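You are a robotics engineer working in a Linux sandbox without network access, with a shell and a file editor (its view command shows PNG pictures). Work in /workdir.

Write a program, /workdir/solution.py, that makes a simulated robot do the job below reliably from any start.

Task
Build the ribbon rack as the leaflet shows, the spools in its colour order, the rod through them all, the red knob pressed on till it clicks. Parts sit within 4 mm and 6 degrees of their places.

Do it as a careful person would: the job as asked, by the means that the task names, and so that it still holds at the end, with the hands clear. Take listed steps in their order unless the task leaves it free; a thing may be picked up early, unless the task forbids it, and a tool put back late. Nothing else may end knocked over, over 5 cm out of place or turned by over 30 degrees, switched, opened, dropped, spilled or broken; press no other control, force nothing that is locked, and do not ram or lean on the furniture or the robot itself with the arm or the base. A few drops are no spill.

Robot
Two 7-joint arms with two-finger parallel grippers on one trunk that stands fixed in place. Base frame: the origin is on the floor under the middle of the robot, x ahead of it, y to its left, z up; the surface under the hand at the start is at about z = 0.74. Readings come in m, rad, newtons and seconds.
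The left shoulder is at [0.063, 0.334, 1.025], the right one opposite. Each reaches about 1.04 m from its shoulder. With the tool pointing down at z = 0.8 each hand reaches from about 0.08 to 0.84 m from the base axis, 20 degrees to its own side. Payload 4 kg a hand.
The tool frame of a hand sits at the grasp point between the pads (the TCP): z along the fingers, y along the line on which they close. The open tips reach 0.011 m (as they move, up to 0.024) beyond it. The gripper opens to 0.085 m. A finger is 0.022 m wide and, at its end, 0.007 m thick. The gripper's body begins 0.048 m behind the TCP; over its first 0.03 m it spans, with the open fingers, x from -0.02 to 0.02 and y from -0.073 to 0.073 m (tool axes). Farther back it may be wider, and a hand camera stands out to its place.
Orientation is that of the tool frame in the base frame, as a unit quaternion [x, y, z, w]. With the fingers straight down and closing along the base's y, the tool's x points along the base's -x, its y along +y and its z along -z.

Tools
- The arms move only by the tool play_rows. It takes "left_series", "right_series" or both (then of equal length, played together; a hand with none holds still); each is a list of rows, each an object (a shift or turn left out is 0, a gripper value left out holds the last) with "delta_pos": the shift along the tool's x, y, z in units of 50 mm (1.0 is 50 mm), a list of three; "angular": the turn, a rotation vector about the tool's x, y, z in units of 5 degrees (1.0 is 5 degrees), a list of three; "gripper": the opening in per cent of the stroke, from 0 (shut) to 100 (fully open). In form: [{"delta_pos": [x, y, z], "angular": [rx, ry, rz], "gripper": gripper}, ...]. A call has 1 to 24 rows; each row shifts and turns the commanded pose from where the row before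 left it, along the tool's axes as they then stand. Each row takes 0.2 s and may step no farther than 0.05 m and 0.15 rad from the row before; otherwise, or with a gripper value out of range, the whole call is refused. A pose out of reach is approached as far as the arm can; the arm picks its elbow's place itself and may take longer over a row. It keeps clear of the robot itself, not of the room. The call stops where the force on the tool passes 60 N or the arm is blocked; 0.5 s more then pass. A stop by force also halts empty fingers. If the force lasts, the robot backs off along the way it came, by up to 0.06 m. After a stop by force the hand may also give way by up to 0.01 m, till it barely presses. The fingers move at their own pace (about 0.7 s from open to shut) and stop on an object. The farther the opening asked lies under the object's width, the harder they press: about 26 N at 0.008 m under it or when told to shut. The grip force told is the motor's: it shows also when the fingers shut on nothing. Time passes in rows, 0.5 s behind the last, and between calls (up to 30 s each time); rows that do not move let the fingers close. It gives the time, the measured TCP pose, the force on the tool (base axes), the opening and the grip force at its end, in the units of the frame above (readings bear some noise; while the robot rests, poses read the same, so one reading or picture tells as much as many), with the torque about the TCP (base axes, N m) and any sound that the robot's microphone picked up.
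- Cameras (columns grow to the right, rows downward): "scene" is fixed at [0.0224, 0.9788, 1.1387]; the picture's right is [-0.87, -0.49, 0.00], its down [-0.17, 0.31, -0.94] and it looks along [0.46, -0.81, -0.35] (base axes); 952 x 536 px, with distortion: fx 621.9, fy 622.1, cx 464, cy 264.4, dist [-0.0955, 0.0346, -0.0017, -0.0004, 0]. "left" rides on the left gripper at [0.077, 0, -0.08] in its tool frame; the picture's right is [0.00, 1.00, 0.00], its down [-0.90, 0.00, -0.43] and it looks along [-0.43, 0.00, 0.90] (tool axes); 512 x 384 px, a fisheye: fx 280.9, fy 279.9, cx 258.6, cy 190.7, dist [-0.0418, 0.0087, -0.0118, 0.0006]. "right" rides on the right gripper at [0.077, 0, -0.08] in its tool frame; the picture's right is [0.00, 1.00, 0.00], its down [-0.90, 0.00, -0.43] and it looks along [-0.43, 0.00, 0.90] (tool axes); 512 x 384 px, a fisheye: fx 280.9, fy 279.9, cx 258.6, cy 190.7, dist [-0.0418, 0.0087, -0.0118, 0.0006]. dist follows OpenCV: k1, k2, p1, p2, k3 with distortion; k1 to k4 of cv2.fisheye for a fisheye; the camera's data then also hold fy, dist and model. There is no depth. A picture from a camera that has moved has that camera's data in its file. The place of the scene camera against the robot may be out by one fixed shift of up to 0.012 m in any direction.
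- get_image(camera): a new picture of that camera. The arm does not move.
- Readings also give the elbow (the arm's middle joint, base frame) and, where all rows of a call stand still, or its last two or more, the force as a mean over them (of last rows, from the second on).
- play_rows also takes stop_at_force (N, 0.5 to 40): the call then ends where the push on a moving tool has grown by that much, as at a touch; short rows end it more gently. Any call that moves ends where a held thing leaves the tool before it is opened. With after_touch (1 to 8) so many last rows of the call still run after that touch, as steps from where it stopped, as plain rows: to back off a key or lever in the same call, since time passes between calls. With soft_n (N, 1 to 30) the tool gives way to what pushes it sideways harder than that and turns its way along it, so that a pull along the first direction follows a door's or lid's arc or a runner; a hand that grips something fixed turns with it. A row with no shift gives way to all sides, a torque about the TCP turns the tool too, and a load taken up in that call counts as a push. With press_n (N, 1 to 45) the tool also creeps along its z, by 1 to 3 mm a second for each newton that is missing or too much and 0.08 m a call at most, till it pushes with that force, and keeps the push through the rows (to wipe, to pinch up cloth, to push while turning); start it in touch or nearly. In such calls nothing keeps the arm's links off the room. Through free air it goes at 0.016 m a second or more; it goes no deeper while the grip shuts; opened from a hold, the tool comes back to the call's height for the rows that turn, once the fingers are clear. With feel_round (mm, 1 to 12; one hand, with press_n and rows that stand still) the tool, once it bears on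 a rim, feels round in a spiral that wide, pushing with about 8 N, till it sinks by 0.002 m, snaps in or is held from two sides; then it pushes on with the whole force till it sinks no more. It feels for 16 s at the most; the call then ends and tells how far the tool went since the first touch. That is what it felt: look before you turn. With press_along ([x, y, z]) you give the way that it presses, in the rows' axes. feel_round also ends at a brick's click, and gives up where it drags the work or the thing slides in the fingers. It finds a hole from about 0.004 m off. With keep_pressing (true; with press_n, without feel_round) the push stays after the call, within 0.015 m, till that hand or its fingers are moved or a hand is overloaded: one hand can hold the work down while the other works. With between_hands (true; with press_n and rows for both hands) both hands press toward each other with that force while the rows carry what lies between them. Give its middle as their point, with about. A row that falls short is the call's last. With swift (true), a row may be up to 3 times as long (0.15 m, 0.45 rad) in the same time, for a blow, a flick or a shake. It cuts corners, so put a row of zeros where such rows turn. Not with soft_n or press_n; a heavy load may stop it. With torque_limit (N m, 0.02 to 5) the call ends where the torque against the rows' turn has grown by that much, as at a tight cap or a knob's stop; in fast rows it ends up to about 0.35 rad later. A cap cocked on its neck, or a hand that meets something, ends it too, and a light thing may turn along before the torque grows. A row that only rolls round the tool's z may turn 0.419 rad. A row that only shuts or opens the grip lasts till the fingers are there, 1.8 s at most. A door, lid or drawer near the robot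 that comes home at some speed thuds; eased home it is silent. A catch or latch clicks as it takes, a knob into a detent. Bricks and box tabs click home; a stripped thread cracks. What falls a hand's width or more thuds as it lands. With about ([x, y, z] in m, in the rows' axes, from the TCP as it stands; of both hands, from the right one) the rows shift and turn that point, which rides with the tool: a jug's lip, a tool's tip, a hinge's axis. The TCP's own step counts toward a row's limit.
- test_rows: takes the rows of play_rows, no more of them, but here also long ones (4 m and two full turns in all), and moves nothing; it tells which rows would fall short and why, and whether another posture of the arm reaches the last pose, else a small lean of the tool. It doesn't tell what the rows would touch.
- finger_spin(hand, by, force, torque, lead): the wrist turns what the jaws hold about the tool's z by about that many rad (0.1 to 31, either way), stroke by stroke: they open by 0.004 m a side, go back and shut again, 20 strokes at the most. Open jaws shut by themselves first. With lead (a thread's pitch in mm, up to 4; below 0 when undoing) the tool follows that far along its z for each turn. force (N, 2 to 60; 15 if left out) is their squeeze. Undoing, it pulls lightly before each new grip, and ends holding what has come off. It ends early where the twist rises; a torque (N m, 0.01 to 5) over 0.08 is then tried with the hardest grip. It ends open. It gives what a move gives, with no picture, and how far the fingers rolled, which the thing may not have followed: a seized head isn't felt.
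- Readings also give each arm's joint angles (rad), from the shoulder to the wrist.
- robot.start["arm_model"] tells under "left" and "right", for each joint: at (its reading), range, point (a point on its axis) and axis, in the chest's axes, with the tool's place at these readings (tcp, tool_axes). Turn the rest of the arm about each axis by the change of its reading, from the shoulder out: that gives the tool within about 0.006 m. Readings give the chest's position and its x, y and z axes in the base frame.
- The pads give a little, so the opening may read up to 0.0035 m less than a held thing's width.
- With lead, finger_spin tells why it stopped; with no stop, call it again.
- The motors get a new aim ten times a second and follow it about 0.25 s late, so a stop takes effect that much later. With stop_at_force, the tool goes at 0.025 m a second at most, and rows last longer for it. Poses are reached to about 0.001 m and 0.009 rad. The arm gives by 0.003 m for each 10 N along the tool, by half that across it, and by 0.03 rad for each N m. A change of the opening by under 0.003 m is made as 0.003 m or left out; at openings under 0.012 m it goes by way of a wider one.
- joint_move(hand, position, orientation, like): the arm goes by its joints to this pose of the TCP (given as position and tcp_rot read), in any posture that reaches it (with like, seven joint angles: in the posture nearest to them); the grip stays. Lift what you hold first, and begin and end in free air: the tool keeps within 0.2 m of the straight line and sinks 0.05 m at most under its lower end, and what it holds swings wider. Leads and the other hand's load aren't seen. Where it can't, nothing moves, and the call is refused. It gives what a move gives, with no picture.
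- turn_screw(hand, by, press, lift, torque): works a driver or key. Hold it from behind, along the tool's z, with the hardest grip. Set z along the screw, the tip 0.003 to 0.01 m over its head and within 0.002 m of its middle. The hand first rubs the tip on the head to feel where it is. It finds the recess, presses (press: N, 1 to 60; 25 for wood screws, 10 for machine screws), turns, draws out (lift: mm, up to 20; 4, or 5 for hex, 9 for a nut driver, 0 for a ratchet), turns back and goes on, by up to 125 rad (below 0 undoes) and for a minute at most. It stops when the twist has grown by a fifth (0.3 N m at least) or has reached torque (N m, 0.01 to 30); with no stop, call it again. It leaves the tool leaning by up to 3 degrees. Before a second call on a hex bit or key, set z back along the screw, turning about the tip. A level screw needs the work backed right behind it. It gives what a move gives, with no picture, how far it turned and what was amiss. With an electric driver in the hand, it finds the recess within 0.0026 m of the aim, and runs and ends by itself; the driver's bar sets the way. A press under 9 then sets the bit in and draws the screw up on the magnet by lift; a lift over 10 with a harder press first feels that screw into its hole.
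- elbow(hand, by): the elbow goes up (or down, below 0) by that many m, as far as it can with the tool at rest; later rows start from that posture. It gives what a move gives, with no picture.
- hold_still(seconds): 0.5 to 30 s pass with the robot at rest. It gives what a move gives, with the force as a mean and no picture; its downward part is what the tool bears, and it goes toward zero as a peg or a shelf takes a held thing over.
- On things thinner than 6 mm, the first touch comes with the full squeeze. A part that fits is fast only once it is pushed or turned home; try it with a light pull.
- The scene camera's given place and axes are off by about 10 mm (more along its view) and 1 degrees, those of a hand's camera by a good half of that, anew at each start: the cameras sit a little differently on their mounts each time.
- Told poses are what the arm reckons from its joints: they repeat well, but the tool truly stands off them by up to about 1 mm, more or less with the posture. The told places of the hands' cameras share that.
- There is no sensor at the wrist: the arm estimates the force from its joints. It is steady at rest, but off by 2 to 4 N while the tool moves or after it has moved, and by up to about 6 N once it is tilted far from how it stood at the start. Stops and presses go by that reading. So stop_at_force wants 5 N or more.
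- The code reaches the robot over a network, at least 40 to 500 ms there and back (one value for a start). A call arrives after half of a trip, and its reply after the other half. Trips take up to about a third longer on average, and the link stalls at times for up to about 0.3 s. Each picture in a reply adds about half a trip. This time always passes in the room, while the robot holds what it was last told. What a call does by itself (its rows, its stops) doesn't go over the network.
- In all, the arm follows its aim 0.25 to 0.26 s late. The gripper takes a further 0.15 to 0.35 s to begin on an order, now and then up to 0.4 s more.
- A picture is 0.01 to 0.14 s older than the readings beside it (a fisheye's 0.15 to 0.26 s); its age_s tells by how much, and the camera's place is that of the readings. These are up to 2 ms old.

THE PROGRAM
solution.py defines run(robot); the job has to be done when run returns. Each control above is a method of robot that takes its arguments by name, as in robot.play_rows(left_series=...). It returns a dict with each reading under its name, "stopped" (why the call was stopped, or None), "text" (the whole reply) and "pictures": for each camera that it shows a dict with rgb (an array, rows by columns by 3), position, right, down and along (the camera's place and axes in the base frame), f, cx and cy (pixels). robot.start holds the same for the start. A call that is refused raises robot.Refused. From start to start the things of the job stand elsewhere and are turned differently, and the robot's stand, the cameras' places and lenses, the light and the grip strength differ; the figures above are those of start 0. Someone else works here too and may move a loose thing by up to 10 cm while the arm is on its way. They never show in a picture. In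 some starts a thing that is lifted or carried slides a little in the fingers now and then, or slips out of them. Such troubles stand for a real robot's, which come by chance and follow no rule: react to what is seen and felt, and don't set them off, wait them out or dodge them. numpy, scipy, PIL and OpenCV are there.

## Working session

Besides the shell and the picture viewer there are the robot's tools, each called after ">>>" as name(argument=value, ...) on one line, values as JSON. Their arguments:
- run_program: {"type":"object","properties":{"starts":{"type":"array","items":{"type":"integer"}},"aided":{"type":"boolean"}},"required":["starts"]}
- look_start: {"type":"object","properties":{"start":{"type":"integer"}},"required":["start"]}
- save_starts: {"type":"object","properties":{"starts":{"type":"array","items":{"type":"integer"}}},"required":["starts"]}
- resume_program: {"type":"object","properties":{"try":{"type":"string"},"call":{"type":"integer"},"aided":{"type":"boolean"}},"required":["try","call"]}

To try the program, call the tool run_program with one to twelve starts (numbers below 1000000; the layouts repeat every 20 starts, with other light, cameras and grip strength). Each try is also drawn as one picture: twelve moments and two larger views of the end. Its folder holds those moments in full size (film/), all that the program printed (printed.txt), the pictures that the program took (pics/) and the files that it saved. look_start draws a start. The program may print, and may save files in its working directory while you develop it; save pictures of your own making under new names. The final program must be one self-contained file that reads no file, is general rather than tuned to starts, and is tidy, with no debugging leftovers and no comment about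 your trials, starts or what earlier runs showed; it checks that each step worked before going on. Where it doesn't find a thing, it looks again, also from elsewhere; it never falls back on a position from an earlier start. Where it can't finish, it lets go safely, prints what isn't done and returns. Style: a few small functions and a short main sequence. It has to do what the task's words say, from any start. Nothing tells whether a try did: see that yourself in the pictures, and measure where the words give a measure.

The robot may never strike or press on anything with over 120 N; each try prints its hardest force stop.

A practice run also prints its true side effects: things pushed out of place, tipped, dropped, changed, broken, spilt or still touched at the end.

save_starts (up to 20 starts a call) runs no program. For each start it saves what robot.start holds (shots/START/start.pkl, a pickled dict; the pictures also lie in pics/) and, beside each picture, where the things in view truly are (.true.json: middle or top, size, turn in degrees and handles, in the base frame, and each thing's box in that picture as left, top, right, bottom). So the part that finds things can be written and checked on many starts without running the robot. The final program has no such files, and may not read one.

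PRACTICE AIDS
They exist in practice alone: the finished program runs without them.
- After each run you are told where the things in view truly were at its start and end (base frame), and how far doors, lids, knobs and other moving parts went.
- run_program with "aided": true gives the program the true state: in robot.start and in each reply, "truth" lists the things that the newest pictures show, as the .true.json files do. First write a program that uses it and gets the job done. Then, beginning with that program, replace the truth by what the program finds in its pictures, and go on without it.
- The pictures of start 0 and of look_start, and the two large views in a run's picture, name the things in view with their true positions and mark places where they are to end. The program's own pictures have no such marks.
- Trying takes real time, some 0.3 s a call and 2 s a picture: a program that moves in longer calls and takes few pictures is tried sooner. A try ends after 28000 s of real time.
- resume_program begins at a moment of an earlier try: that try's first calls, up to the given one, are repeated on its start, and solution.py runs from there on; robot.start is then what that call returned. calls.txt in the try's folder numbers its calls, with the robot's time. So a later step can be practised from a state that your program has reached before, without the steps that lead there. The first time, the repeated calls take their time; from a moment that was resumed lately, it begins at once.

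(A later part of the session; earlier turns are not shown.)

>>> run_program(starts=[1,2,4,5,9,10,14,17], aided=true)

```text
start 1: the program ran to its end; ended at 11 s after 3 calls; force stops 0; side effects: none; picture: runs/013_start1/film.png
truly, at the start (base frame, m): ribbon rack base middle [0.545, 0.071, 0.754], turned -91.0 degrees; rack end middle [0.579, 0.408, 0.784], turned -96.0 degrees; guide bar middle [0.482, 0.368, 0.757], turned -96.0 degrees; rack end middle [0.569, 0.309, 0.784], turned -96.0 degrees; guide bar middle [0.438, 0.372, 0.757], turned -96.0 degrees; pink ribbon spool middle [0.445, -0.23, 0.775], turned -167.0 degrees; orange ribbon spool middle [0.53, -0.149, 0.775], turned -167.0 degrees; yellow ribbon spool middle [0.556, -0.267, 0.775], turned -167.0 degrees; green ribbon spool middle [0.432, -0.171, 0.775], turned -167.0 degrees; blue ribbon spool middle [0.472, -0.347, 0.775], turned -167.0 degrees; purple ribbon spool middle [0.543, -0.208, 0.775], turned -167.0 degrees; spool rod middle [0.391, 0.377, 0.764], turned -110.0 degrees; red end knob middle [0.375, -0.215, 0.765], turned 103.0 degrees; white ribbon spool middle [0.459, -0.288, 0.775], turned -167.0 degrees; ribbon spool board middle [0.481, -0.253, 0.75], turned -77.0 degrees; rack parts board middle [0.502, 0.366, 0.75], turned -96.0 degrees
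truly, at the end (base frame, m): ribbon rack base middle [0.545, 0.071, 0.754], turned -91.0 degrees; rack end middle [0.579, 0.408, 0.784], turned -96.0 degrees; guide bar middle [0.482, 0.368, 0.757], turned -96.0 degrees; rack end middle [0.569, 0.309, 0.784], turned -96.0 degrees; guide bar middle [0.438, 0.372, 0.757], turned -96.0 degrees; pink ribbon spool middle [0.445, -0.23, 0.775], turned -167.0 degrees; orange ribbon spool middle [0.53, -0.149, 0.775], turned -167.0 degrees; yellow ribbon spool middle [0.556, -0.267, 0.775], turned -167.0 degrees; green ribbon spool middle [0.432, -0.171, 0.775], turned -167.0 degrees; blue ribbon spool middle [0.472, -0.347, 0.775], turned -167.0 degrees; purple ribbon spool middle [0.543, -0.208, 0.775], turned -167.0 degrees; spool rod middle [0.391, 0.377, 0.764], turned -110.0 degrees; red end knob middle [0.375, -0.215, 0.765], turned 103.0 degrees; white ribbon spool middle [0.459, -0.288, 0.775], turned -167.0 degrees; rack parts board middle [0.502, 0.366, 0.75], turned -96.0 degrees; ribbon spool board middle [0.481, -0.253, 0.75], turned -77.0 degrees
CRASH

start 2: the program ran to its end; ended at 11 s after 3 calls; force stops 0; side effects: none; picture: runs/013_start2/film.png
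truly, at the start (base frame, m): ribbon rack base middle [0.425, 0.02, 0.754], turned -87.0 degrees; rack end middle [0.487, 0.352, 0.784], turned -98.0 degrees; guide bar middle [0.389, 0.315, 0.757], turned -98.0 degrees; rack end middle [0.473, 0.253, 0.784], turned -98.0 degrees; guide bar middle [0.345, 0.321, 0.757], turned -98.0 degrees; pink ribbon spool middle [0.353, -0.237, 0.775], turned 169.0 degrees; orange ribbon spool middle [0.462, -0.197, 0.775], turned 169.0 degrees; yellow ribbon spool middle [0.439, -0.315, 0.775], turned 169.0 degrees; green ribbon spool middle [0.364, -0.178, 0.775], turned 169.0 degrees; blue ribbon spool middle [0.33, -0.355, 0.775], turned 169.0 degrees; purple ribbon spool middle [0.451, -0.256, 0.775], turned 169.0 degrees; spool rod middle [0.298, 0.328, 0.764], turned -112.0 degrees; red end knob middle [0.294, -0.195, 0.765], turned 80.0 degrees; white ribbon spool middle [0.341, -0.296, 0.775], turned 169.0 degrees; ribbon spool board middle [0.376, -0.272, 0.75], turned -101.0 degrees; ribbon rack leaflet middle [0.7, 0.016, 0.873], turned -85.0 degrees
truly, at the end (base frame, m): ribbon rack base middle [0.425, 0.02, 0.754], turned -87.0 degrees; rack end middle [0.487, 0.352, 0.784], turned -98.0 degrees; guide bar middle [0.389, 0.315, 0.757], turned -98.0 degrees; rack end middle [0.473, 0.253, 0.784], turned -98.0 degrees; guide bar middle [0.345, 0.321, 0.757], turned -98.0 degrees; pink ribbon spool middle [0.353, -0.237, 0.775], turned 169.0 degrees; orange ribbon spool middle [0.462, -0.197, 0.775], turned 169.0 degrees; yellow ribbon spool middle [0.439, -0.315, 0.775], turned 169.0 degrees; green ribbon spool middle [0.364, -0.178, 0.775], turned 169.0 degrees; blue ribbon spool middle [0.33, -0.355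, 0.775], turned 169.0 degrees; purple ribbon spool middle [0.451, -0.256, 0.775], turned 169.0 degrees; spool rod middle [0.298, 0.328, 0.764], turned -112.0 degrees; red end knob middle [0.294, -0.195, 0.765], turned 80.0 degrees; rack parts board middle [0.409, 0.313, 0.75], turned -98.0 degrees; white ribbon spool middle [0.341, -0.296, 0.775], turned 169.0 degrees; ribbon spool board middle [0.376, -0.272, 0.75], turned -101.0 degrees
CRASH

start 4: the program ran to its end; ended at 11 s after 3 calls; force stops 0; side effects: none; picture: runs/013_start4/film.png
truly, at the start (base frame, m): ribbon rack base middle [0.477, 0.062, 0.754], turned -87.0 degrees; rack end middle [0.504, 0.431, 0.784], turned -79.0 degrees; guide bar middle [0.423, 0.364, 0.757], turned -79.0 degrees; rack end middle [0.523, 0.333, 0.784], turned -79.0 degrees; guide bar middle [0.38, 0.355, 0.757], turned -79.0 degrees; pink ribbon spool middle [0.404, -0.203, 0.775], turned -174.0 degrees; orange ribbon spool middle [0.497, -0.132, 0.775], turned -174.0 degrees; yellow ribbon spool middle [0.511, -0.251, 0.775], turned -174.0 degrees; green ribbon spool middle [0.398, -0.143, 0.775], turned -174.0 degrees; blue ribbon spool middle [0.418, -0.322, 0.775], turned -174.0 degrees; purple ribbon spool middle [0.504, -0.192, 0.775], turned -174.0 degrees; spool rod middle [0.333, 0.346, 0.764], turned -93.0 degrees; red end knob middle [0.336, -0.181, 0.765], turned 97.0 degrees; white ribbon spool middle [0.411, -0.263, 0.775], turned -174.0 degrees; ribbon spool board middle [0.437, -0.23, 0.75], turned -84.0 degrees; rack parts board middle [0.443, 0.368, 0.75], turned -79.0 degrees
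truly, at the end (base frame, m): ribbon rack base middle [0.477, 0.062, 0.754], turned -87.0 degrees; rack end middle [0.504, 0.431, 0.784], turned -79.0 degrees; guide bar middle [0.423, 0.364, 0.757], turned -79.0 degrees; rack end middle [0.523, 0.333, 0.784], turned -79.0 degrees; guide bar middle [0.38, 0.355, 0.757], turned -79.0 degrees; pink ribbon spool middle [0.404, -0.203, 0.775], turned -174.0 degrees; orange ribbon spool middle [0.497, -0.132, 0.775], turned -174.0 degrees; yellow ribbon spool middle [0.511, -0.251, 0.775], turned -174.0 degrees; green ribbon spool middle [0.398, -0.143, 0.775], turned -174.0 degrees; blue ribbon spool middle [0.418, -0.322, 0.775], turned -174.0 degrees; purple ribbon spool middle [0.504, -0.192, 0.775], turned -174.0 degrees; spool rod middle [0.333, 0.346, 0.764], turned -93.0 degrees; red end knob middle [0.336, -0.181, 0.765], turned 97.0 degrees; white ribbon spool middle [0.411, -0.263, 0.775], turned -174.0 degrees; rack parts board middle [0.443, 0.368, 0.75], turned -79.0 degrees; ribbon spool board middle [0.437, -0.23, 0.75], turned -84.0 degrees
CRASH

start 5: the program ran to its end; ended at 11 s after 3 calls; force stops 0; side effects: none; picture: runs/013_start5/film.png
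truly, at the start (base frame, m): ribbon rack base middle [0.496, 0.069, 0.754], turned -94.0 degrees; rack end middle [0.526, 0.428, 0.784], turned -90.0 degrees; guide bar middle [0.434, 0.377, 0.757], turned -90.0 degrees; rack end middle [0.527, 0.328, 0.784], turned -90.0 degrees; guide bar middle [0.39, 0.377, 0.757], turned -90.0 degrees; pink ribbon spool middle [0.414, -0.208, 0.775], turned -163.0 degrees; orange ribbon spool middle [0.492, -0.121, 0.775], turned -163.0 degrees; yellow ribbon spool middle [0.527, -0.236, 0.775], turned -163.0 degrees; green ribbon spool middle [0.396, -0.151, 0.775], turned -163.0 degrees; blue ribbon spool middle [0.45, -0.323, 0.775], turned -163.0 degrees; purple ribbon spool middle [0.51, -0.178, 0.775], turned -163.0 degrees; spool rod middle [0.342, 0.377, 0.764], turned -104.0 degrees; red end knob middle [0.342, -0.199, 0.765], turned 108.0 degrees; white ribbon spool middle [0.432, -0.265, 0.775], turned -163.0 degrees; ribbon spool board middle [0.451, -0.228, 0.75], turned -73.0 degrees; rack parts board middle [0.454, 0.377, 0.75], turned -90.0 degrees
truly, at the end (base frame, m): ribbon rack base middle [0.496, 0.069, 0.754], turned -94.0 degrees; rack end middle [0.526, 0.428, 0.784], turned -90.0 degrees; guide bar middle [0.434, 0.377, 0.757], turned -90.0 degrees; rack end middle [0.527, 0.328, 0.784], turned -90.0 degrees; guide bar middle [0.39, 0.377, 0.757], turned -90.0 degrees; pink ribbon spool middle [0.414, -0.208, 0.775], turned -163.0 degrees; orange ribbon spool middle [0.492, -0.121, 0.775], turned -163.0 degrees; yellow ribbon spool middle [0.527, -0.236, 0.775], turned -163.0 degrees; green ribbon spool middle [0.396, -0.151, 0.775], turned -163.0 degrees; blue ribbon spool middle [0.45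, -0.323, 0.775], turned -163.0 degrees; purple ribbon spool middle [0.51, -0.178, 0.775], turned -163.0 degrees; spool rod middle [0.342, 0.377, 0.764], turned -104.0 degrees; red end knob middle [0.342, -0.199, 0.765], turned 108.0 degrees; white ribbon spool middle [0.432, -0.265, 0.775], turned -163.0 degrees; rack parts board middle [0.454, 0.377, 0.75], turned -90.0 degrees; ribbon spool board middle [0.451, -0.228, 0.75], turned -73.0 degrees
CRASH

start 9: the program ran to its end; ended at 12 s after 3 calls; force stops 0; side effects: none; picture: runs/013_start9/film.png
truly, at the start (base frame, m): ribbon rack base middle [0.436, 0.039, 0.754], turned -96.0 degrees; rack end middle [0.465, 0.389, 0.784], turned -89.0 degrees; guide bar middle [0.374, 0.337, 0.757], turned -89.0 degrees; rack end middle [0.467, 0.289, 0.784], turned -89.0 degrees; guide bar middle [0.33, 0.335, 0.757], turned -89.0 degrees; pink ribbon spool middle [0.369, -0.246, 0.775], turned 175.0 degrees; orange ribbon spool middle [0.474, -0.195, 0.775], turned 175.0 degrees; yellow ribbon spool middle [0.464, -0.314, 0.775], turned 175.0 degrees; green ribbon spool middle [0.375, -0.186, 0.775], turned 175.0 degrees; blue ribbon spool middle [0.359, -0.365, 0.775], turned 175.0 degrees; purple ribbon spool middle [0.469, -0.254, 0.775], turned 175.0 degrees; spool rod middle [0.282, 0.334, 0.764], turned -103.0 degrees; red end knob middle [0.306, -0.21, 0.765], turned 85.0 degrees; white ribbon spool middle [0.364, -0.305, 0.775], turned 175.0 degrees; ribbon spool board middle [0.396, -0.278, 0.75], turned -95.0 degrees; ribbon rack leaflet middle [0.706, 0.01, 0.873], turned -84.0 degrees
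truly, at the end (base frame, m): ribbon rack base middle [0.436, 0.039, 0.754], turned -96.0 degrees; rack end middle [0.465, 0.389, 0.784], turned -89.0 degrees; guide bar middle [0.374, 0.337, 0.757], turned -89.0 degrees; rack end middle [0.467, 0.289, 0.784], turned -89.0 degrees; guide bar middle [0.33, 0.335, 0.757], turned -89.0 degrees; pink ribbon spool middle [0.369, -0.246, 0.775], turned 175.0 degrees; orange ribbon spool middle [0.474, -0.195, 0.775], turned 175.0 degrees; yellow ribbon spool middle [0.464, -0.314, 0.775], turned 175.0 degrees; green ribbon spool middle [0.375, -0.186, 0.775], turned 175.0 degrees; blue ribbon spool middle [0.359, -0.365, 0.775], turned 175.0 degrees; purple ribbon spool middle [0.469, -0.254, 0.775], turned 175.0 degrees; spool rod middle [0.282, 0.334, 0.764], turned -103.0 degrees; red end knob middle [0.306, -0.21, 0.765], turned 85.0 degrees; white ribbon spool middle [0.364, -0.305, 0.775], turned 175.0 degrees; rack parts board middle [0.394, 0.337, 0.75], turned -89.0 degrees; ribbon spool board middle [0.396, -0.278, 0.75], turned -95.0 degrees
CRASH

start 10: the program ran to its end; ended at 11 s after 3 calls; force stops 0; side effects: none; picture: runs/013_start10/film.png
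truly, at the start (base frame, m): ribbon rack base middle [0.421, 0.11, 0.754], turned -105.0 degrees; rack end middle [0.468, 0.452, 0.784], turned -91.0 degrees; guide bar middle [0.375, 0.404, 0.757], turned -91.0 degrees; rack end middle [0.466, 0.352, 0.784], turned -91.0 degrees; guide bar middle [0.331, 0.405, 0.757], turned -91.0 degrees; pink ribbon spool middle [0.349, -0.183, 0.775], turned -157.0 degrees; orange ribbon spool middle [0.418, -0.089, 0.775], turned -157.0 degrees; yellow ribbon spool middle [0.465, -0.2, 0.775], turned -157.0 degrees; green ribbon spool middle [0.326, -0.128, 0.775], turned -157.0 degrees; blue ribbon spool middle [0.396, -0.294, 0.775], turned -157.0 degrees; purple ribbon spool middle [0.441, -0.144, 0.775], turned -157.0 degrees; spool rod middle [0.283, 0.406, 0.764], turned -105.0 degrees; red end knob middle [0.277, -0.182, 0.765], turned 113.0 degrees; white ribbon spool middle [0.373, -0.239, 0.775], turned -157.0 degrees; ribbon spool board middle [0.388, -0.2, 0.75], turned -67.0 degrees; ribbon rack leaflet middle [0.71, 0.11, 0.873], turned -96.0 degrees
truly, at the end (base frame, m): ribbon rack base middle [0.421, 0.11, 0.754], turned -105.0 degrees; rack end middle [0.468, 0.452, 0.784], turned -91.0 degrees; guide bar middle [0.375, 0.404, 0.757], turned -91.0 degrees; rack end middle [0.466, 0.352, 0.784], turned -91.0 degrees; guide bar middle [0.331, 0.405, 0.757], turned -91.0 degrees; pink ribbon spool middle [0.349, -0.183, 0.775], turned -157.0 degrees; orange ribbon spool middle [0.418, -0.089, 0.775], turned -157.0 degrees; yellow ribbon spool middle [0.465, -0.2, 0.775], turned -157.0 degrees; green ribbon spool middle [0.326, -0.128, 0.775], turned -157.0 degrees; blue ribbon spool middle [0.396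, -0.294, 0.775], turned -157.0 degrees; purple ribbon spool middle [0.441, -0.144, 0.775], turned -157.0 degrees; spool rod middle [0.283, 0.406, 0.764], turned -105.0 degrees; red end knob middle [0.277, -0.182, 0.765], turned 113.0 degrees; white ribbon spool middle [0.373, -0.239, 0.775], turned -157.0 degrees; rack parts board middle [0.395, 0.404, 0.75], turned -91.0 degrees; ribbon spool board middle [0.388, -0.2, 0.75], turned -67.0 degrees
CRASH

start 14: the program ran to its end; ended at 11 s after 3 calls; force stops 0; side effects: none; picture: runs/013_start14/film.png
truly, at the start (base frame, m): ribbon rack base middle [0.445, 0.062, 0.754], turned -93.0 degrees; rack end middle [0.469, 0.437, 0.784], turned -79.0 degrees; guide bar middle [0.389, 0.371, 0.757], turned -79.0 degrees; rack end middle [0.488, 0.339, 0.784], turned -79.0 degrees; guide bar middle [0.345, 0.362, 0.757], turned -79.0 degrees; pink ribbon spool middle [0.38, -0.2, 0.775], turned 167.0 degrees; orange ribbon spool middle [0.491, -0.164, 0.775], turned 167.0 degrees; yellow ribbon spool middle [0.465, -0.281, 0.775], turned 167.0 degrees; green ribbon spool middle [0.394, -0.142, 0.775], turned 167.0 degrees; blue ribbon spool middle [0.354, -0.317, 0.775], turned 167.0 degrees; purple ribbon spool middle [0.478, -0.222, 0.775], turned 167.0 degrees; spool rod middle [0.298, 0.353, 0.764], turned -93.0 degrees; red end knob middle [0.323, -0.156, 0.765], turned 78.0 degrees; white ribbon spool middle [0.367, -0.259, 0.775], turned 167.0 degrees; ribbon spool board middle [0.402, -0.236, 0.75], turned -103.0 degrees; ribbon rack leaflet middle [0.708, 0.074, 0.873], turned -91.0 degrees
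truly, at the end (base frame, m): ribbon rack base middle [0.445, 0.062, 0.754], turned -93.0 degrees; rack end middle [0.469, 0.437, 0.784], turned -79.0 degrees; guide bar middle [0.389, 0.371, 0.757], turned -79.0 degrees; rack end middle [0.488, 0.339, 0.784], turned -79.0 degrees; guide bar middle [0.345, 0.362, 0.757], turned -79.0 degrees; pink ribbon spool middle [0.38, -0.2, 0.775], turned 167.0 degrees; orange ribbon spool middle [0.491, -0.164, 0.775], turned 167.0 degrees; yellow ribbon spool middle [0.465, -0.281, 0.775], turned 167.0 degrees; green ribbon spool middle [0.394, -0.142, 0.775], turned 167.0 degrees; blue ribbon spool middle [0.354, -0.317, 0.775], turned 167.0 degrees; purple ribbon spool middle [0.478, -0.222, 0.775], turned 167.0 degrees; spool rod middle [0.298, 0.353, 0.764], turned -93.0 degrees; red end knob middle [0.323, -0.156, 0.765], turned 78.0 degrees; white ribbon spool middle [0.367, -0.259, 0.775], turned 167.0 degrees; rack parts board middle [0.408, 0.374, 0.75], turned -79.0 degrees; ribbon spool board middle [0.402, -0.236, 0.75], turned -103.0 degrees
CRASH

start 17: the program ran to its end; ended at 11 s after 3 calls; force stops 0; side effects: none; picture: runs/013_start17/film.png
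truly, at the start (base frame, m): ribbon rack base middle [0.541, 0.056, 0.754], turned -78.0 degrees; rack end middle [0.574, 0.407, 0.784], turned -97.0 degrees; guide bar middle [0.476, 0.369, 0.757], turned -97.0 degrees; rack end middle [0.561, 0.308, 0.784], turned -97.0 degrees; guide bar middle [0.432, 0.375, 0.757], turned -97.0 degrees; pink ribbon spool middle [0.444, -0.216, 0.775], turned -178.0 degrees; orange ribbon spool middle [0.542, -0.152, 0.775], turned -178.0 degrees; yellow ribbon spool middle [0.547, -0.272, 0.775], turned -178.0 degrees; green ribbon spool middle [0.442, -0.156, 0.775], turned -178.0 degrees; blue ribbon spool middle [0.449, -0.336, 0.775], turned -178.0 degrees; purple ribbon spool middle [0.544, -0.212, 0.775], turned -178.0 degrees; spool rod middle [0.385, 0.381, 0.764], turned -112.0 degrees; red end knob middle [0.377, -0.189, 0.765], turned 93.0 degrees; white ribbon spool middle [0.447, -0.276, 0.775], turned -178.0 degrees; ribbon spool board middle [0.475, -0.245, 0.75], turned -88.0 degrees; rack parts board middle [0.496, 0.367, 0.75], turned -97.0 degrees
truly, at the end (base frame, m): ribbon rack base middle [0.541, 0.056, 0.754], turned -78.0 degrees; rack end middle [0.574, 0.407, 0.784], turned -97.0 degrees; guide bar middle [0.476, 0.369, 0.757], turned -97.0 degrees; rack end middle [0.561, 0.308, 0.784], turned -97.0 degrees; guide bar middle [0.432, 0.375, 0.757], turned -97.0 degrees; pink ribbon spool middle [0.444, -0.216, 0.775], turned -178.0 degrees; orange ribbon spool middle [0.542, -0.152, 0.775], turned -178.0 degrees; yellow ribbon spool middle [0.547, -0.272, 0.775], turned -178.0 degrees; green ribbon spool middle [0.442, -0.156, 0.775], turned -178.0 degrees; blue ribbon spool middle [0.449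, -0.336, 0.775], turned -178.0 degrees; purple ribbon spool middle [0.544, -0.212, 0.775], turned -178.0 degrees; spool rod middle [0.385, 0.381, 0.764], turned -112.0 degrees; red end knob middle [0.377, -0.189, 0.765], turned 93.0 degrees; white ribbon spool middle [0.447, -0.276, 0.775], turned -178.0 degrees; rack parts board middle [0.496, 0.367, 0.75], turned -97.0 degrees; ribbon spool board middle [0.475, -0.245, 0.75], turned -88.0 degrees
CRASH
```

```bash
cd /workdir && ls && ls src src_v1 && wc -l src/*.py src_v1/*.py && tail -30 runs/013_start1/log.txt
```

```text
build.sh
cal0.py
col.py
collect.py
core.py
dbg.py
dev.py
fing.pkl
geo.py
ik.py
lay.py
lib0.py
m003.npy
meas.py
mont.py
pics
pv.py
res.py
runs
shots
solution.py
src
src_v1
st.sh
start0
t1.py
t2.py
t3.py
t4.py
t5.py
t6.py
t7.py
t8.py
v
src:
a_geometry.py
b_parts.py
c_vision.py
d_hand.py
e_task.py

src_v1:
a_geometry.py
b_parts.py
c_vision.py
d_hand.py
e_task.py
  147 src/a_geometry.py
   75 src/b_parts.py
  211 src/c_vision.py
  156 src/d_hand.py
   98 src/e_task.py
  125 src_v1/a_geometry.py
   32 src_v1/b_parts.py
  203 src_v1/c_vision.py
  131 src_v1/d_hand.py
  337 src_v1/e_task.py
 1515 total
#3 p0 Traceback (most recent call last):
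  File "solution.py", line 827, in run
    try: _run(_Proxy(robot))
         ~~~~^^^^^^^^^^^^^^^
  File "solution.py", line 698, in run
    calibrate(bench, hand); break
    ~~~~~~~~~^^^^^^^^^^^^^
  File "solution.py", line 669, in calibrate
    bench.park(bench.other(hand))
    ~~~~~~~~~~^^^^^^^^^^^^^^^^^^^
  File "solution.py", line 637, in park
    hand.travel(hand.eased(pointing_down((490, hand.sign * (round(y, -1) + 300), TABLE + 250), 180)))
    ~~~~~~~~~~~^^^^^^^^^^^^^^^^^^^^^^^^^^^^^^^^^^^^^^^^^^^^^^^^^^^^^^^^^^^^^^^^^^^^^^^^^^^^^^^^^^^^^^
  File "solution.py", line 572, in travel
    if np.linalg.norm(offset(self.cruising(target), self.pose)) > 3 or not self.load and self.width < 80:
                             ~~~~~~~~~~~~~^^^^^^^^
  File "solution.py", line 563, in cruising
    return shift(z=max(0, CLEAR - min(under[:, 2].min(), carry(tool, WRIST.corners)[:, 2].min()))) @ tool
                                                                     ^^^^^
NameError: name 'WRIST' is not defined
```

```bash
cd /workdir && cat src/a_geometry.py src/b_parts.py
```

```text
"""Builds the ribbon rack: ends, spools, guide bars, rod and knob, in the leaflet's order.

Lengths are in mm, angles in degrees, poses are 4x4 matrices in the robot's base frame.
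In every part's own frame y runs along the rod (positive to the left) and z is up.
"""
import collections
import functools
import itertools

import cv2
import numpy as np
from scipy.ndimage import gaussian_filter1d
from scipy.optimize import minimize
from scipy.spatial import ConvexHull
from scipy.spatial.transform import Rotation

TABLE = 740.0
BOARD, DECK, CLEAR = TABLE + 4.5, TABLE + 14, TABLE + 100
UP = np.array([0.0, 0.0, 1.0])


# ---------------------------------------------------------------- poses

def shift(x=0.0, y=0.0, z=0.0):
    pose = np.eye(4)
    pose[:3, 3] = x, y, z
    return pose


def turn(x=0.0, y=0.0, z=0.0):
    pose = np.eye(4)
    pose[:3, :3] = cv2.Rodrigues(np.radians([x, y, z]))[0]
    return pose


def nudge(six):
    return shift(*six[:3]) @ turn(*six[3:6])


def nudged(pose, six):
    """The pose shifted along the base's axes and turned about them, round its own origin."""
    return shift(*(pose[:3, 3] + six[:3])) @ turn(*six[3:6]) @ shift(*-pose[:3, 3]) @ pose


def between(a, b):
    return np.linalg.solve(a, b)


def offset(a, b):
    """Shift and rotation vector of pose b in the axes of pose a."""
    pose = between(a, b)
    return np.r_[pose[:3, 3], Rotation.from_matrix(pose[:3, :3]).as_rotvec(degrees=True)]


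def carry(pose, points):
    return np.asarray(points, float) @ pose[:3, :3].T + pose[:3, 3]


def unit(vectors):
    return vectors / (np.linalg.norm(vectors, axis=-1, keepdims=True) + 1e-12)


def wrap(angle, period=360.0):
    return (angle + period / 2) % period - period / 2


def heading(pose):
    """How far the pose's y axis is turned from the base's, seen from above."""
    return np.degrees(np.arctan2(-pose[0, 1], pose[1, 1]))


def level(pose, period=360.0):
    return shift(*pose[:3, 3]) @ turn(z=wrap(heading(pose), period))


def pointing_down(position, yaw, lean=0.0):
    """Tool pose with its camera on the right (yaw 90), far (180) or left (270) side."""
    return shift(*position) @ turn(z=yaw) @ turn(y=180 - lean)


def stance(tool):
    """A tool pose's tilt from straight down, as a rotation vector, and its yaw."""
    tilt = unit(np.cross(-UP, tool[:3, 2])) * np.degrees(np.arccos(np.clip(-tool[2, 2], -1, 1)))
    return tilt, heading(turn(*-tilt) @ tool)


# ---------------------------------------------------------------- shapes

def box(xs, ys, zs):
    return np.array(list(itertools.product(xs, ys, zs)), float)


def plate(outline, half):
    return np.array([(x, y, z) for x, z in outline for y in (-half, half)], float)


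def lathe(*rings, sides=24):
    angles = np.linspace(0, 2 * np.pi, sides, endpoint=False)
    return np.array([(r * np.cos(a), y, r * np.sin(a)) for y, r in rings for a in angles])


class Shape:
    """Convex solids in one colour, and maybe some of card, with points strung along their edges."""

    def __init__(self, colour, solids, card=(), spacing=2.0, floor=-np.inf):
        self.colour, self.solids = colour, [*solids, *card]
        self.colours = [colour] * len(solids) + ["card"] * len(card)
        self.corners, self.middles = np.vstack(self.solids), np.array([s.mean(axis=0) for s in self.solids])
        self.radius = np.linalg.norm(self.corners, axis=1).max()
        self.planes, edges = [], []
        for solid in self.solids:
            hull = ConvexHull(solid)
            self.planes.append(np.unique(hull.equations.round(6), axis=0))
            for face, k in itertools.product(range(len(hull.simplices)), range(3)):
                other = hull.neighbors[face, k]
                one, two = hull.equations[[face, other], :3]
                if other > face and one @ two < 0.9999:
                    a, b = solid[np.delete(hull.simplices[face], k)]
                    count = max(1, int(np.linalg.norm(b - a) / spacing))
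                    edges += [(a + (b - a) * (i + 0.5) / count, unit(b - a), one, two) for i in range(count)]
        self.points, self.tangents, *self.sides = np.array([e for e in edges if e[0][2] > floor]).transpose(1, 0, 2)

    def depths(self, pose, eye, rays):
        """How far each ray runs before it meets each of the solids."""
        eye, rays = (eye - pose[:3, 3]) @ pose[:3, :3], rays @ pose[:3, :3]
        depths = np.full((len(self.solids), len(rays)), np.inf)
        near = np.flatnonzero(eye @ eye - (rays @ eye) ** 2 < self.radius ** 2)
        for depth, planes in zip(depths, self.planes) if len(near) else ():
            slope = rays[near] @ planes[:, :3].T + 1e-12
            reach = -(planes[:, :3] @ eye + planes[:, 3]) / slope
            enter = np.where(slope < 0, reach, 0).max(axis=1)
            depth[near] = np.where(enter < np.where(slope > 0, reach, np.inf).min(axis=1), enter, np.inf)
        return depths

    def gap(self, pose, points):
        """About how far each point lies outside the shape."""
        points = (points - pose[:3, 3]) @ pose[:3, :3]
        return np.min([(points @ p[:, :3].T + p[:, 3]).max(axis=1) for p in self.planes], axis=0)


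def clearance(shape, pose, other, other_pose):
    """About how near two shapes come to each other."""
    near = shape.gap(pose, other_pose[None, :3, 3])[0] - other.radius
    if near > 5:
        return near
    return min(shape.gap(pose, carry(other_pose, other.points[::3])).min(),
               other.gap(other_pose, carry(pose, shape.points)).min())


# ---------------------------------------------------------------- the kit and the gripper

def mirrored(solids, axes):
    return solids + [solid * axes for solid in solids]


BASE = Shape("wood", [box((-62, 62), (-112, 112), (-14, 0)), box((-25, 25), (-88, 88), (0, 15))], spacing=3, floor=-1)
END = Shape("wood", [plate([(-37, -26), (37, -26), (37, 4), (26, 30), (13, 38), (-13, 38), (-26, 30), (-37, 4)], 5),
                     box((-20, 20), (-5, 5), (-38, -20)), box((-58, 58), (-5, 5), (-26, -8))]
            + mirrored([box((30, 46), (-5, 5), (-20, 4)), box((52, 58), (-5, 5), (-20, 4))], (-1, 1, 1)))
BAR = Shape("walnut", [box((-2.5, 2.5), (-106, 106), (-1, 11)), box((-2.5, 2.5), (-90, 90), (-11, -1))], spacing=1.5)
ROD = Shape("wood", [lathe((-121, 2.7), (-116.5, 5.5), (100, 5.5)), lathe((97, 13), (119, 13), (121, 11))])
KNOB = Shape("red", [lathe((-12, 9.5), (-8.5, 13), (12, 13))], spacing=1.5)
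ORDER = ("pink", "orange", "yellow", "green", "blue", "purple")
SPOOLS = {colour: Shape(colour, [lathe((-11, 28.3), (11, 28.3), sides=48)],
                        mirrored([lathe((11, 29), (12, 29), sides=48)], (1, -1, 1)), 1.8) for colour in ORDER}
SPARE = Shape("card", [lathe((-12, 29), (12, 29), sides=48)], spacing=1.8)


def fingertip(width):
    """How far the fingertips reach beyond the TCP at this opening."""
    return np.sqrt(57.15 ** 2 - (width / 2 - 5.2) ** 2) - 33.1


@functools.lru_cache(maxsize=None)
def gripper(width):
    tip, y = fingertip(width), width / 2
    pad = box((-10.6, 10.6), (y, y + 7), (tip - 37, tip))
    back = np.vstack([box((-7, 11.5), (y + 2, y + 8), (tip - 37, tip - 1)), box((7,), (y + 12,), (tip - 2,)),
                      box((-8, 9), (y + 17,), (tip - 38,))])
    link = np.vstack([box((-20.5, 20.5), (y + 1, y + 14), (tip - 38,)), box((-14, 14), (y + 32,), (tip - 45,)),
                      box((-21, 21), (6, 70), (-80,))])
    return Shape("black", mirrored([pad, back, link], (1, -1, 1)), spacing=6)


@functools.lru_cache(maxsize=None)
def whole_hand(width):
    wrist = carry(turn(x=90), lathe((-200, 42), (-78, 42), sides=12))
    palm, camera = box((-20, 20), (-38, 38), (-80, -48)), box((30, 98), (-22, 22), (-115, -70))
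    return Shape("black", gripper(width).solids + [wrist, palm, camera], spacing=6)


Grasp = collections.namedtuple("Grasp", "pose width")


def pinch(point, yaw, width, depth, lean=0.0):
    """A grasp from above whose fingertips reach this far past the point."""
    return Grasp(pointing_down(point, yaw, lean) @ shift(z=depth - fingertip(width)), width)


def across(points, width, depth, facing=0, rolls=(0,)):
    """Grasps from either face, with one finger on the top edge and one on the bottom edge."""
    return [Grasp(shift(*point) @ turn(z=facing) @ turn(x=side + roll) @ pinch((0, 0, 0), yaw, width, depth, lean).pose, width)
            for point, side, roll, yaw, lean in itertools.product(points, (90, -90), rolls, (0, 180), (0, -20, 20))]


# twins: turns that leave a part as it is; rests: how it can lie; holder: what it is stored in;
# holds: grasps in which it can be fitted; lifts: grasps for when it has fallen over.
Kind = collections.namedtuple("Kind", "round twins rests holder holds lifts")
UPRIGHT, ABOUT_FACE = np.eye(4), turn(z=180)
ROLLS = [turn(y=angle) for angle in range(0, 360, 15)]
KINDS = {
    "end": Kind(False, [UPRIGHT, ABOUT_FACE], [UPRIGHT, turn(x=90)], box((-26, 26), (-11, 11), (-39.5, -26)),
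                [pinch((0, 0, 38), 180, 10, 33)], across([(49, 0, -11)], 30, 8, 0, (0, -15, 15))),
    "spool": Kind(True, ROLLS + [ABOUT_FACE], [UPRIGHT, turn(x=90)], box((-24, 24), (-13, 13), (-30.5, -22)),
                  [pinch((0, 0, 0), 270, 58, 17, lean) for lean in (0, -10, -20, -30)], across([(0, 0, 0)], 58, 7)),
    "bar": Kind(False, [UPRIGHT, ABOUT_FACE], [UPRIGHT, turn(y=90)], box((-7, 7), (-95, 95), (-12.5, -3)),
                [pinch((0, 16, 11), 270, 5, 14)], across([(0, y, 0) for y in (-70, -45, 72)], 22, 6, 90, (0, -15, 15))),
    "rod": Kind(True, [UPRIGHT], [UPRIGHT], box((-8, 8), (-80, 80), (-19.5, -15)),
                [pinch((0, 113, 0), 270, 26, 10, 20)], [pinch((0, 25, 0), yaw, 11, 7) for yaw in (90, 270)]),
    "knob": Kind(True, ROLLS, [UPRIGHT, turn(x=90), turn(x=-90)], box((-14, 14), (-8, 8), (-20.5, -10)),
                 [pinch((0, -3, 0), 270, 26, 4.5, lean) for lean in (-5, -20)], across([(0, 0, 0)], 26, 3)),
}
```

```bash
cd /workdir && cat src/c_vision.py
```

```text
# ---------------------------------------------------------------- seeing

# Hue, its half range, and the range of saturation, once the table is balanced to grey.
COLOURS = {"wood": (33, 7, 0.28, 0.72), "walnut": (18, 10, 0.2, 0.62), "red": (3, 9, 0.52, 1),
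           "pink": (344, 12, 0.22, 0.7), "orange": (22, 7, 0.62, 1), "yellow": (47, 8, 0.5, 1),
           "green": (135, 30, 0.25, 1), "blue": (218, 16, 0.36, 1), "purple": (281, 25, 0.22, 1),
           "card": (36, 20, 0.08, 0.32)}


def sample(image, pixels):
    pixels = pixels.astype(np.float32)
    return cv2.remap(image, pixels[..., 0], pixels[..., 1], cv2.INTER_LINEAR)


class View:
    """One picture of a hand's fisheye camera, with the place that it was taken from."""

    def __init__(self, picture, correction, tool, width):
        axes = np.c_[picture["right"], picture["down"], picture["along"]]
        self.told = shift(*1000 * np.asarray(picture["position"]))
        self.told[:3, :3] = Rotation.from_matrix(axes).as_matrix()
        self.camera, self.tool = self.told @ correction, tool
        self.gripper = [(gripper(round(width)), tool)]
        self.focal = np.array([picture["f"], picture["fy"]])
        self.centre = np.array([picture["cx"], picture["cy"]])
        self.lens = np.r_[np.asarray(picture["dist"])[3::-1], 1.0]
        rgb = np.asarray(picture["rgb"], np.float32) + 1
        flat = cv2.blur(rgb, (5, 5))[::4, ::4].reshape(-1, 3)
        grey = flat[(flat.min(axis=1) > np.maximum(50, 0.8 * flat.max(axis=1))) & (flat.max(axis=1) < 250)]
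        cast = np.median(grey / grey.mean(axis=1, keepdims=True), axis=0) if len(grey) > 100 else 1.0
        self.rgb = rgb / np.float32(cast)
        self.hsv = cv2.cvtColor(cv2.GaussianBlur(self.rgb, (0, 0), 0.7), cv2.COLOR_RGB2HSV)
        self.masks = {}

    def mask(self, colour):
        if colour not in self.masks:
            hue, saturation, value = self.hsv.transpose(2, 0, 1)
            middle, half, low, high = COLOURS[colour]
            found = (abs(wrap(hue - middle)) < half) & (saturation > low) & (saturation <= high)
            found &= value * saturation > 8
            self.masks[colour] = found.astype(np.float32)
        return self.masks[colour]

    def pixels(self, points, camera=None):
        camera = self.camera if camera is None else camera
        local = (points - camera[:3, 3]) @ camera[:3, :3]
        angle = np.arctan2(np.linalg.norm(local[..., :2], axis=-1), local[..., 2])
        bent = angle * np.polyval(self.lens, np.minimum(angle, 1.15) ** 2)
        return unit(local[..., :2]) * bent[..., None] * self.focal + self.centre

    def shows(self, pixels):
        size = np.array(self.rgb.shape[1::-1])
        inside = np.all((pixels > 4) & (pixels < size - 5), axis=-1)
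        return inside & (np.linalg.norm((pixels - self.centre) / self.focal, axis=-1) < 0.93)


def outline(view, camera, shape, pose, others):
    """The shape's edge points at which its colour is seen to end, their pixels and outward normals."""
    eye = camera[:3, 3]
    sight = unit((eye - pose[:3, 3]) @ pose[:3, :3] - shape.points)
    one, two = ((side * sight).sum(axis=1) for side in shape.sides)
    rounded = (shape.sides[0] * shape.sides[1]).sum(axis=1) > 0.9
    keep = np.where(rounded, one * two < 0, np.maximum(one, two) > 0.15)
    keep &= view.shows(view.pixels(carry(pose, shape.points), camera))
    points, tangents = carry(pose, shape.points[keep]), shape.tangents[keep] @ pose[:3, :3].T
    distance = np.linalg.norm(points - eye, axis=1)
    step = unit(np.cross(points - eye, tangents)) * distance[:, None] / view.focal[0]
    rays = np.vstack([unit(points + k * step - eye) for k in (-2.5, -0.2, 0.2, 2.5)])
    things = [(shape, pose)] + others
    depths = np.vstack([np.full((1, len(rays)), 1e6)] + [s.depths(p, eye, rays) for s, p in things])
    first = depths.argmin(axis=0).reshape(4, -1)
    colours = np.array([""] + [colour for s, _ in things for colour in s.colours])[first]
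    hidden = (first > len(shape.solids)) & (depths.min(axis=0).reshape(4, -1) < distance)
    rank = ((first > 0) & (first <= len(shape.solids))) * (1 + (colours == shape.colour))
    seen = (colours[0] == colours[1]) & (colours[1] != colours[2]) & (colours[2] == colours[3])
    seen &= (rank[1] != rank[2]) & ~hidden.any(axis=0)
    pixels = view.pixels(points, camera)
    normals = unit(view.pixels(points + 0.1 * tangents, camera) - pixels)[:, ::-1] * (1, -1)
    outward = view.pixels(points + np.sign(rank[1] - rank[2])[:, None] * step, camera) - pixels
    normals *= np.sign((normals * outward).sum(axis=1))[:, None]
    return shape.points[keep][seen], pixels[seen], normals[seen], np.where(rank[1] > rank[2], *colours[1:3])[seen]


def find_edges(view, pixels, normals, colours, reach):
    """How many pixels along each normal its colour ends, and whether it does."""
    if not len(pixels):
        return np.zeros(0), np.zeros(0, bool)
    steps, rows = np.arange(-reach - 4, reach + 4.1, 0.5), np.arange(len(pixels))
    lines = pixels[:, None] + steps[:, None] * normals[:, None]
    inside = sum(sample(view.mask(colour), lines) * (colours == colour)[:, None] for colour in set(colours))
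    ending = -gaussian_filter1d(inside, 2.5, order=1, mode="nearest")
    rough = (ending * np.exp(-0.3 * (steps / reach) ** 2)).argmax(axis=1)
    beyond = steps - steps[rough, None]
    light = 255 * (sample(view.rgb, lines) / 255) ** 2.2
    contrast = unit((light * (-np.sign(beyond) * (abs(beyond) < 2.6))[..., None]).sum(axis=1))
    contrast[colours == "wood"] = 1, 0, -1
    slope = -gaussian_filter1d((light * contrast[:, None]).sum(axis=2), 1.5, order=1, mode="nearest")
    peak = np.where(abs(beyond) <= 1.5, slope, -np.inf).argmax(axis=1).clip(1, len(steps) - 2)
    before, top, after = (slope[rows, peak + k] for k in (-1, 0, 1))
    where = steps[peak] + (0.25 * (after - before) / np.maximum(2 * top - before - after, 1e-6)).clip(-0.5, 0.5)
    return where, (ending[rows, rough] > 0.09) & (top > 0.1) & (abs(where) <= reach)


def fit(model, spread, reaches):
    """Finds the parameters, near zero by their spread, that lay the model's outlines on the pictures' edges.

    model(parameters) lists (view, camera pose, shape, its pose, other shapes with their poses).
    Returns the parameters, and for each entry how many outline points matched and were expected.
    """
    spread = np.asarray(spread, float)
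    x = np.zeros(len(spread))
    for reach in reaches:
        matches, expected = [], []
        for view, camera, shape, pose, others in model(x * spread):
            points, pixels, normals, colours = outline(view, camera, shape, pose, others)
            where, good = find_edges(view, pixels, normals, colours, reach)
            matches.append((points[good], (pixels + where[:, None] * normals)[good], normals[good]))
            expected.append(len(points))

        def misses(x):
            return [((view.pixels(carry(pose, points), camera) - edges) * normals).sum(axis=1)
                    for (view, camera, _, pose, _), (points, edges, normals) in zip(model(x * spread), matches)]

        miss = np.concatenate(misses(x))
        slopes = np.array([(np.concatenate(misses(x + d)) - miss) / 1e-3 for d in 1e-3 * np.eye(len(x))])
        step = np.zeros(len(x))
        for scale in np.linspace(reach, max(0.4, reach / 5), 6):
            weights = 1 / (1 + ((miss + step @ slopes) / scale) ** 2) ** 2
            step = -np.linalg.solve((slopes * weights) @ slopes.T + np.eye(len(x)), (slopes * weights) @ miss + x)
        x = x + step
    return x * spread, np.array([(abs(miss) < 1.2).sum() for miss in misses(x)]), np.array(expected)


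def refine(views, shape, pose, others, spread, reaches):
    """The shape's pose fitted to the pictures, and the share of its outline that was found in them."""
    x, matched, expected = fit(lambda x: [(v, v.camera, shape, nudged(pose, x), others + v.gripper) for v in views],
                               spread, reaches)
    return nudged(pose, x), matched.sum() / max(expected.sum(), 20)


class Plan:
    """What no known thing accounts for of one colour in a picture, laid out over the table at one pixel to the mm."""
    SIZE = 600

    def __init__(self, view, spot, colour, others):
        self.eye, self.origin = view.camera[:3, 3], np.r_[np.asarray(spot[:2]) - self.SIZE / 2, DECK]
        ys, xs = np.indices((self.SIZE, self.SIZE), np.float32)[:, ::4, ::4]
        points = self.origin + np.dstack([xs + 1.5, ys + 1.5, 0 * xs])
        (fingers, tool), pixels = view.gripper[0], view.pixels(points)
        free = np.isinf(fingers.depths(tool, self.eye, unit(points.reshape(-1, 3) - self.eye))).all(axis=0)
        hidden = np.kron(~(view.shows(pixels) & free.reshape(xs.shape)), np.ones((4, 4), np.uint8))
        known, covered = (sum((self.shadow(shape, pose, True) for shape, pose in others if (colour in shape.colours) == same), hidden)
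                          for same in (True, False))
        known = cv2.dilate(known, np.ones((7, 7))) > 0
        self.mask = (sample(view.mask(colour), cv2.resize(pixels, known.shape)) > 0.5) & ~known
        self.worth = np.where(self.mask, 1, np.where(known | (covered > 0), 0, -1)).astype(np.int8)

    def shadow(self, shape, pose, whole=False):
        image = np.zeros((self.SIZE, self.SIZE), np.uint8)
        for i in np.argsort(-np.linalg.norm(carry(pose, shape.middles) - self.eye, axis=1)):
            rays = carry(pose, shape.solids[i]) - self.eye
            flat = self.eye - self.origin + rays * (DECK - self.eye[2]) / np.minimum(rays[:, 2:], -5)
            cv2.fillConvexPoly(image, cv2.convexHull(np.int32(8 * flat[:, :2])), int(whole or shape.colours[i] == shape.colour), shift=3)
        return image

    def gain(self, shape, pose):
        """How much of the colour the shape would cover here, less what else it would cover."""
        shadow = self.shadow(shape, pose)
        return cv2.mean(self.worth, shadow)[0] * cv2.countNonZero(shadow)

    def patches(self):
        mask = cv2.morphologyEx(np.uint8(self.mask), cv2.MORPH_OPEN, np.ones((3, 3)))
        count, labels, stats, _ = cv2.connectedComponentsWithStats(cv2.morphologyEx(mask, cv2.MORPH_CLOSE, np.ones((7, 7))))
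        return [spread_of(np.uint8(labels == i)) for i in np.argsort(-stats[:, 4])[1:6] if stats[i, 4] > 150]

    def guesses(self, shape, rests, middle, length):
        """Poses in which the shape would lie over a patch."""
        for rest, yaw in itertools.product(rests, np.arange(0, 360, 90 if shape.radius > 100 else 20)):
            place = self.origin[:2] + middle
            for _ in range(3):
                pose = shift(*place, BOARD - carry(rest, shape.corners)[:, 2].min()) @ turn(z=length + yaw) @ rest
                place = place + 0.9 * (middle - spread_of(self.shadow(shape, pose))[0]).clip(-60, 60)
            yield from (shift(*(self.eye - pose[:3, 3]) * share) @ pose for share in (0, 0.08, 0.16))


def spread_of(patch):
    """The middle of a patch and the direction of its length."""
    x, y, width, height = cv2.boundingRect(patch)
    m = cv2.moments(patch[y:y + height + 1, x:x + width + 1], True)
    angle = np.degrees(np.arctan2(2 * m["mu11"], m["mu20"] - m["mu02"])) / 2
    return np.array([m["m10"], m["m01"]]) / max(m["m00"], 1) + (x, y), angle


def search(views, spot, shape, rests, others, guesses=()):
    """The pose in which the shape best fits the pictures, and the share of its outline that was found there."""
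    plans = [Plan(view, spot, shape.colour, others) for view in views]
    arms = [np.linalg.norm(np.delete(shape.corners, axis, 1), axis=1).max() for axis in range(3)]
    simplex = np.vstack([np.zeros(6), np.diag(np.r_[5, 5, 5, np.degrees(6 / np.array(arms))])])

    def loss(x, pose):
        return -sum(plan.gain(shape, pose @ nudge(x)) for plan in plans)

    guesses = guesses or [pose for plan in plans for patch in plan.patches() for pose in plan.guesses(shape, rests, *patch)]
    best, least = None, -150
    for guess in sorted(guesses, key=functools.partial(loss, np.zeros(6)))[:6]:
        result = minimize(loss, np.zeros(6), (guess,), "Nelder-Mead", options={"initial_simplex": simplex, "maxfev": 150})
        if result.fun < least:
            best, least = guess @ nudge(result.x), result.fun
    return (None, 0) if best is None else refine(views, shape, best, others, (3, 3, 3, 5, 5, 5), (4, 3, 2, 2))
```

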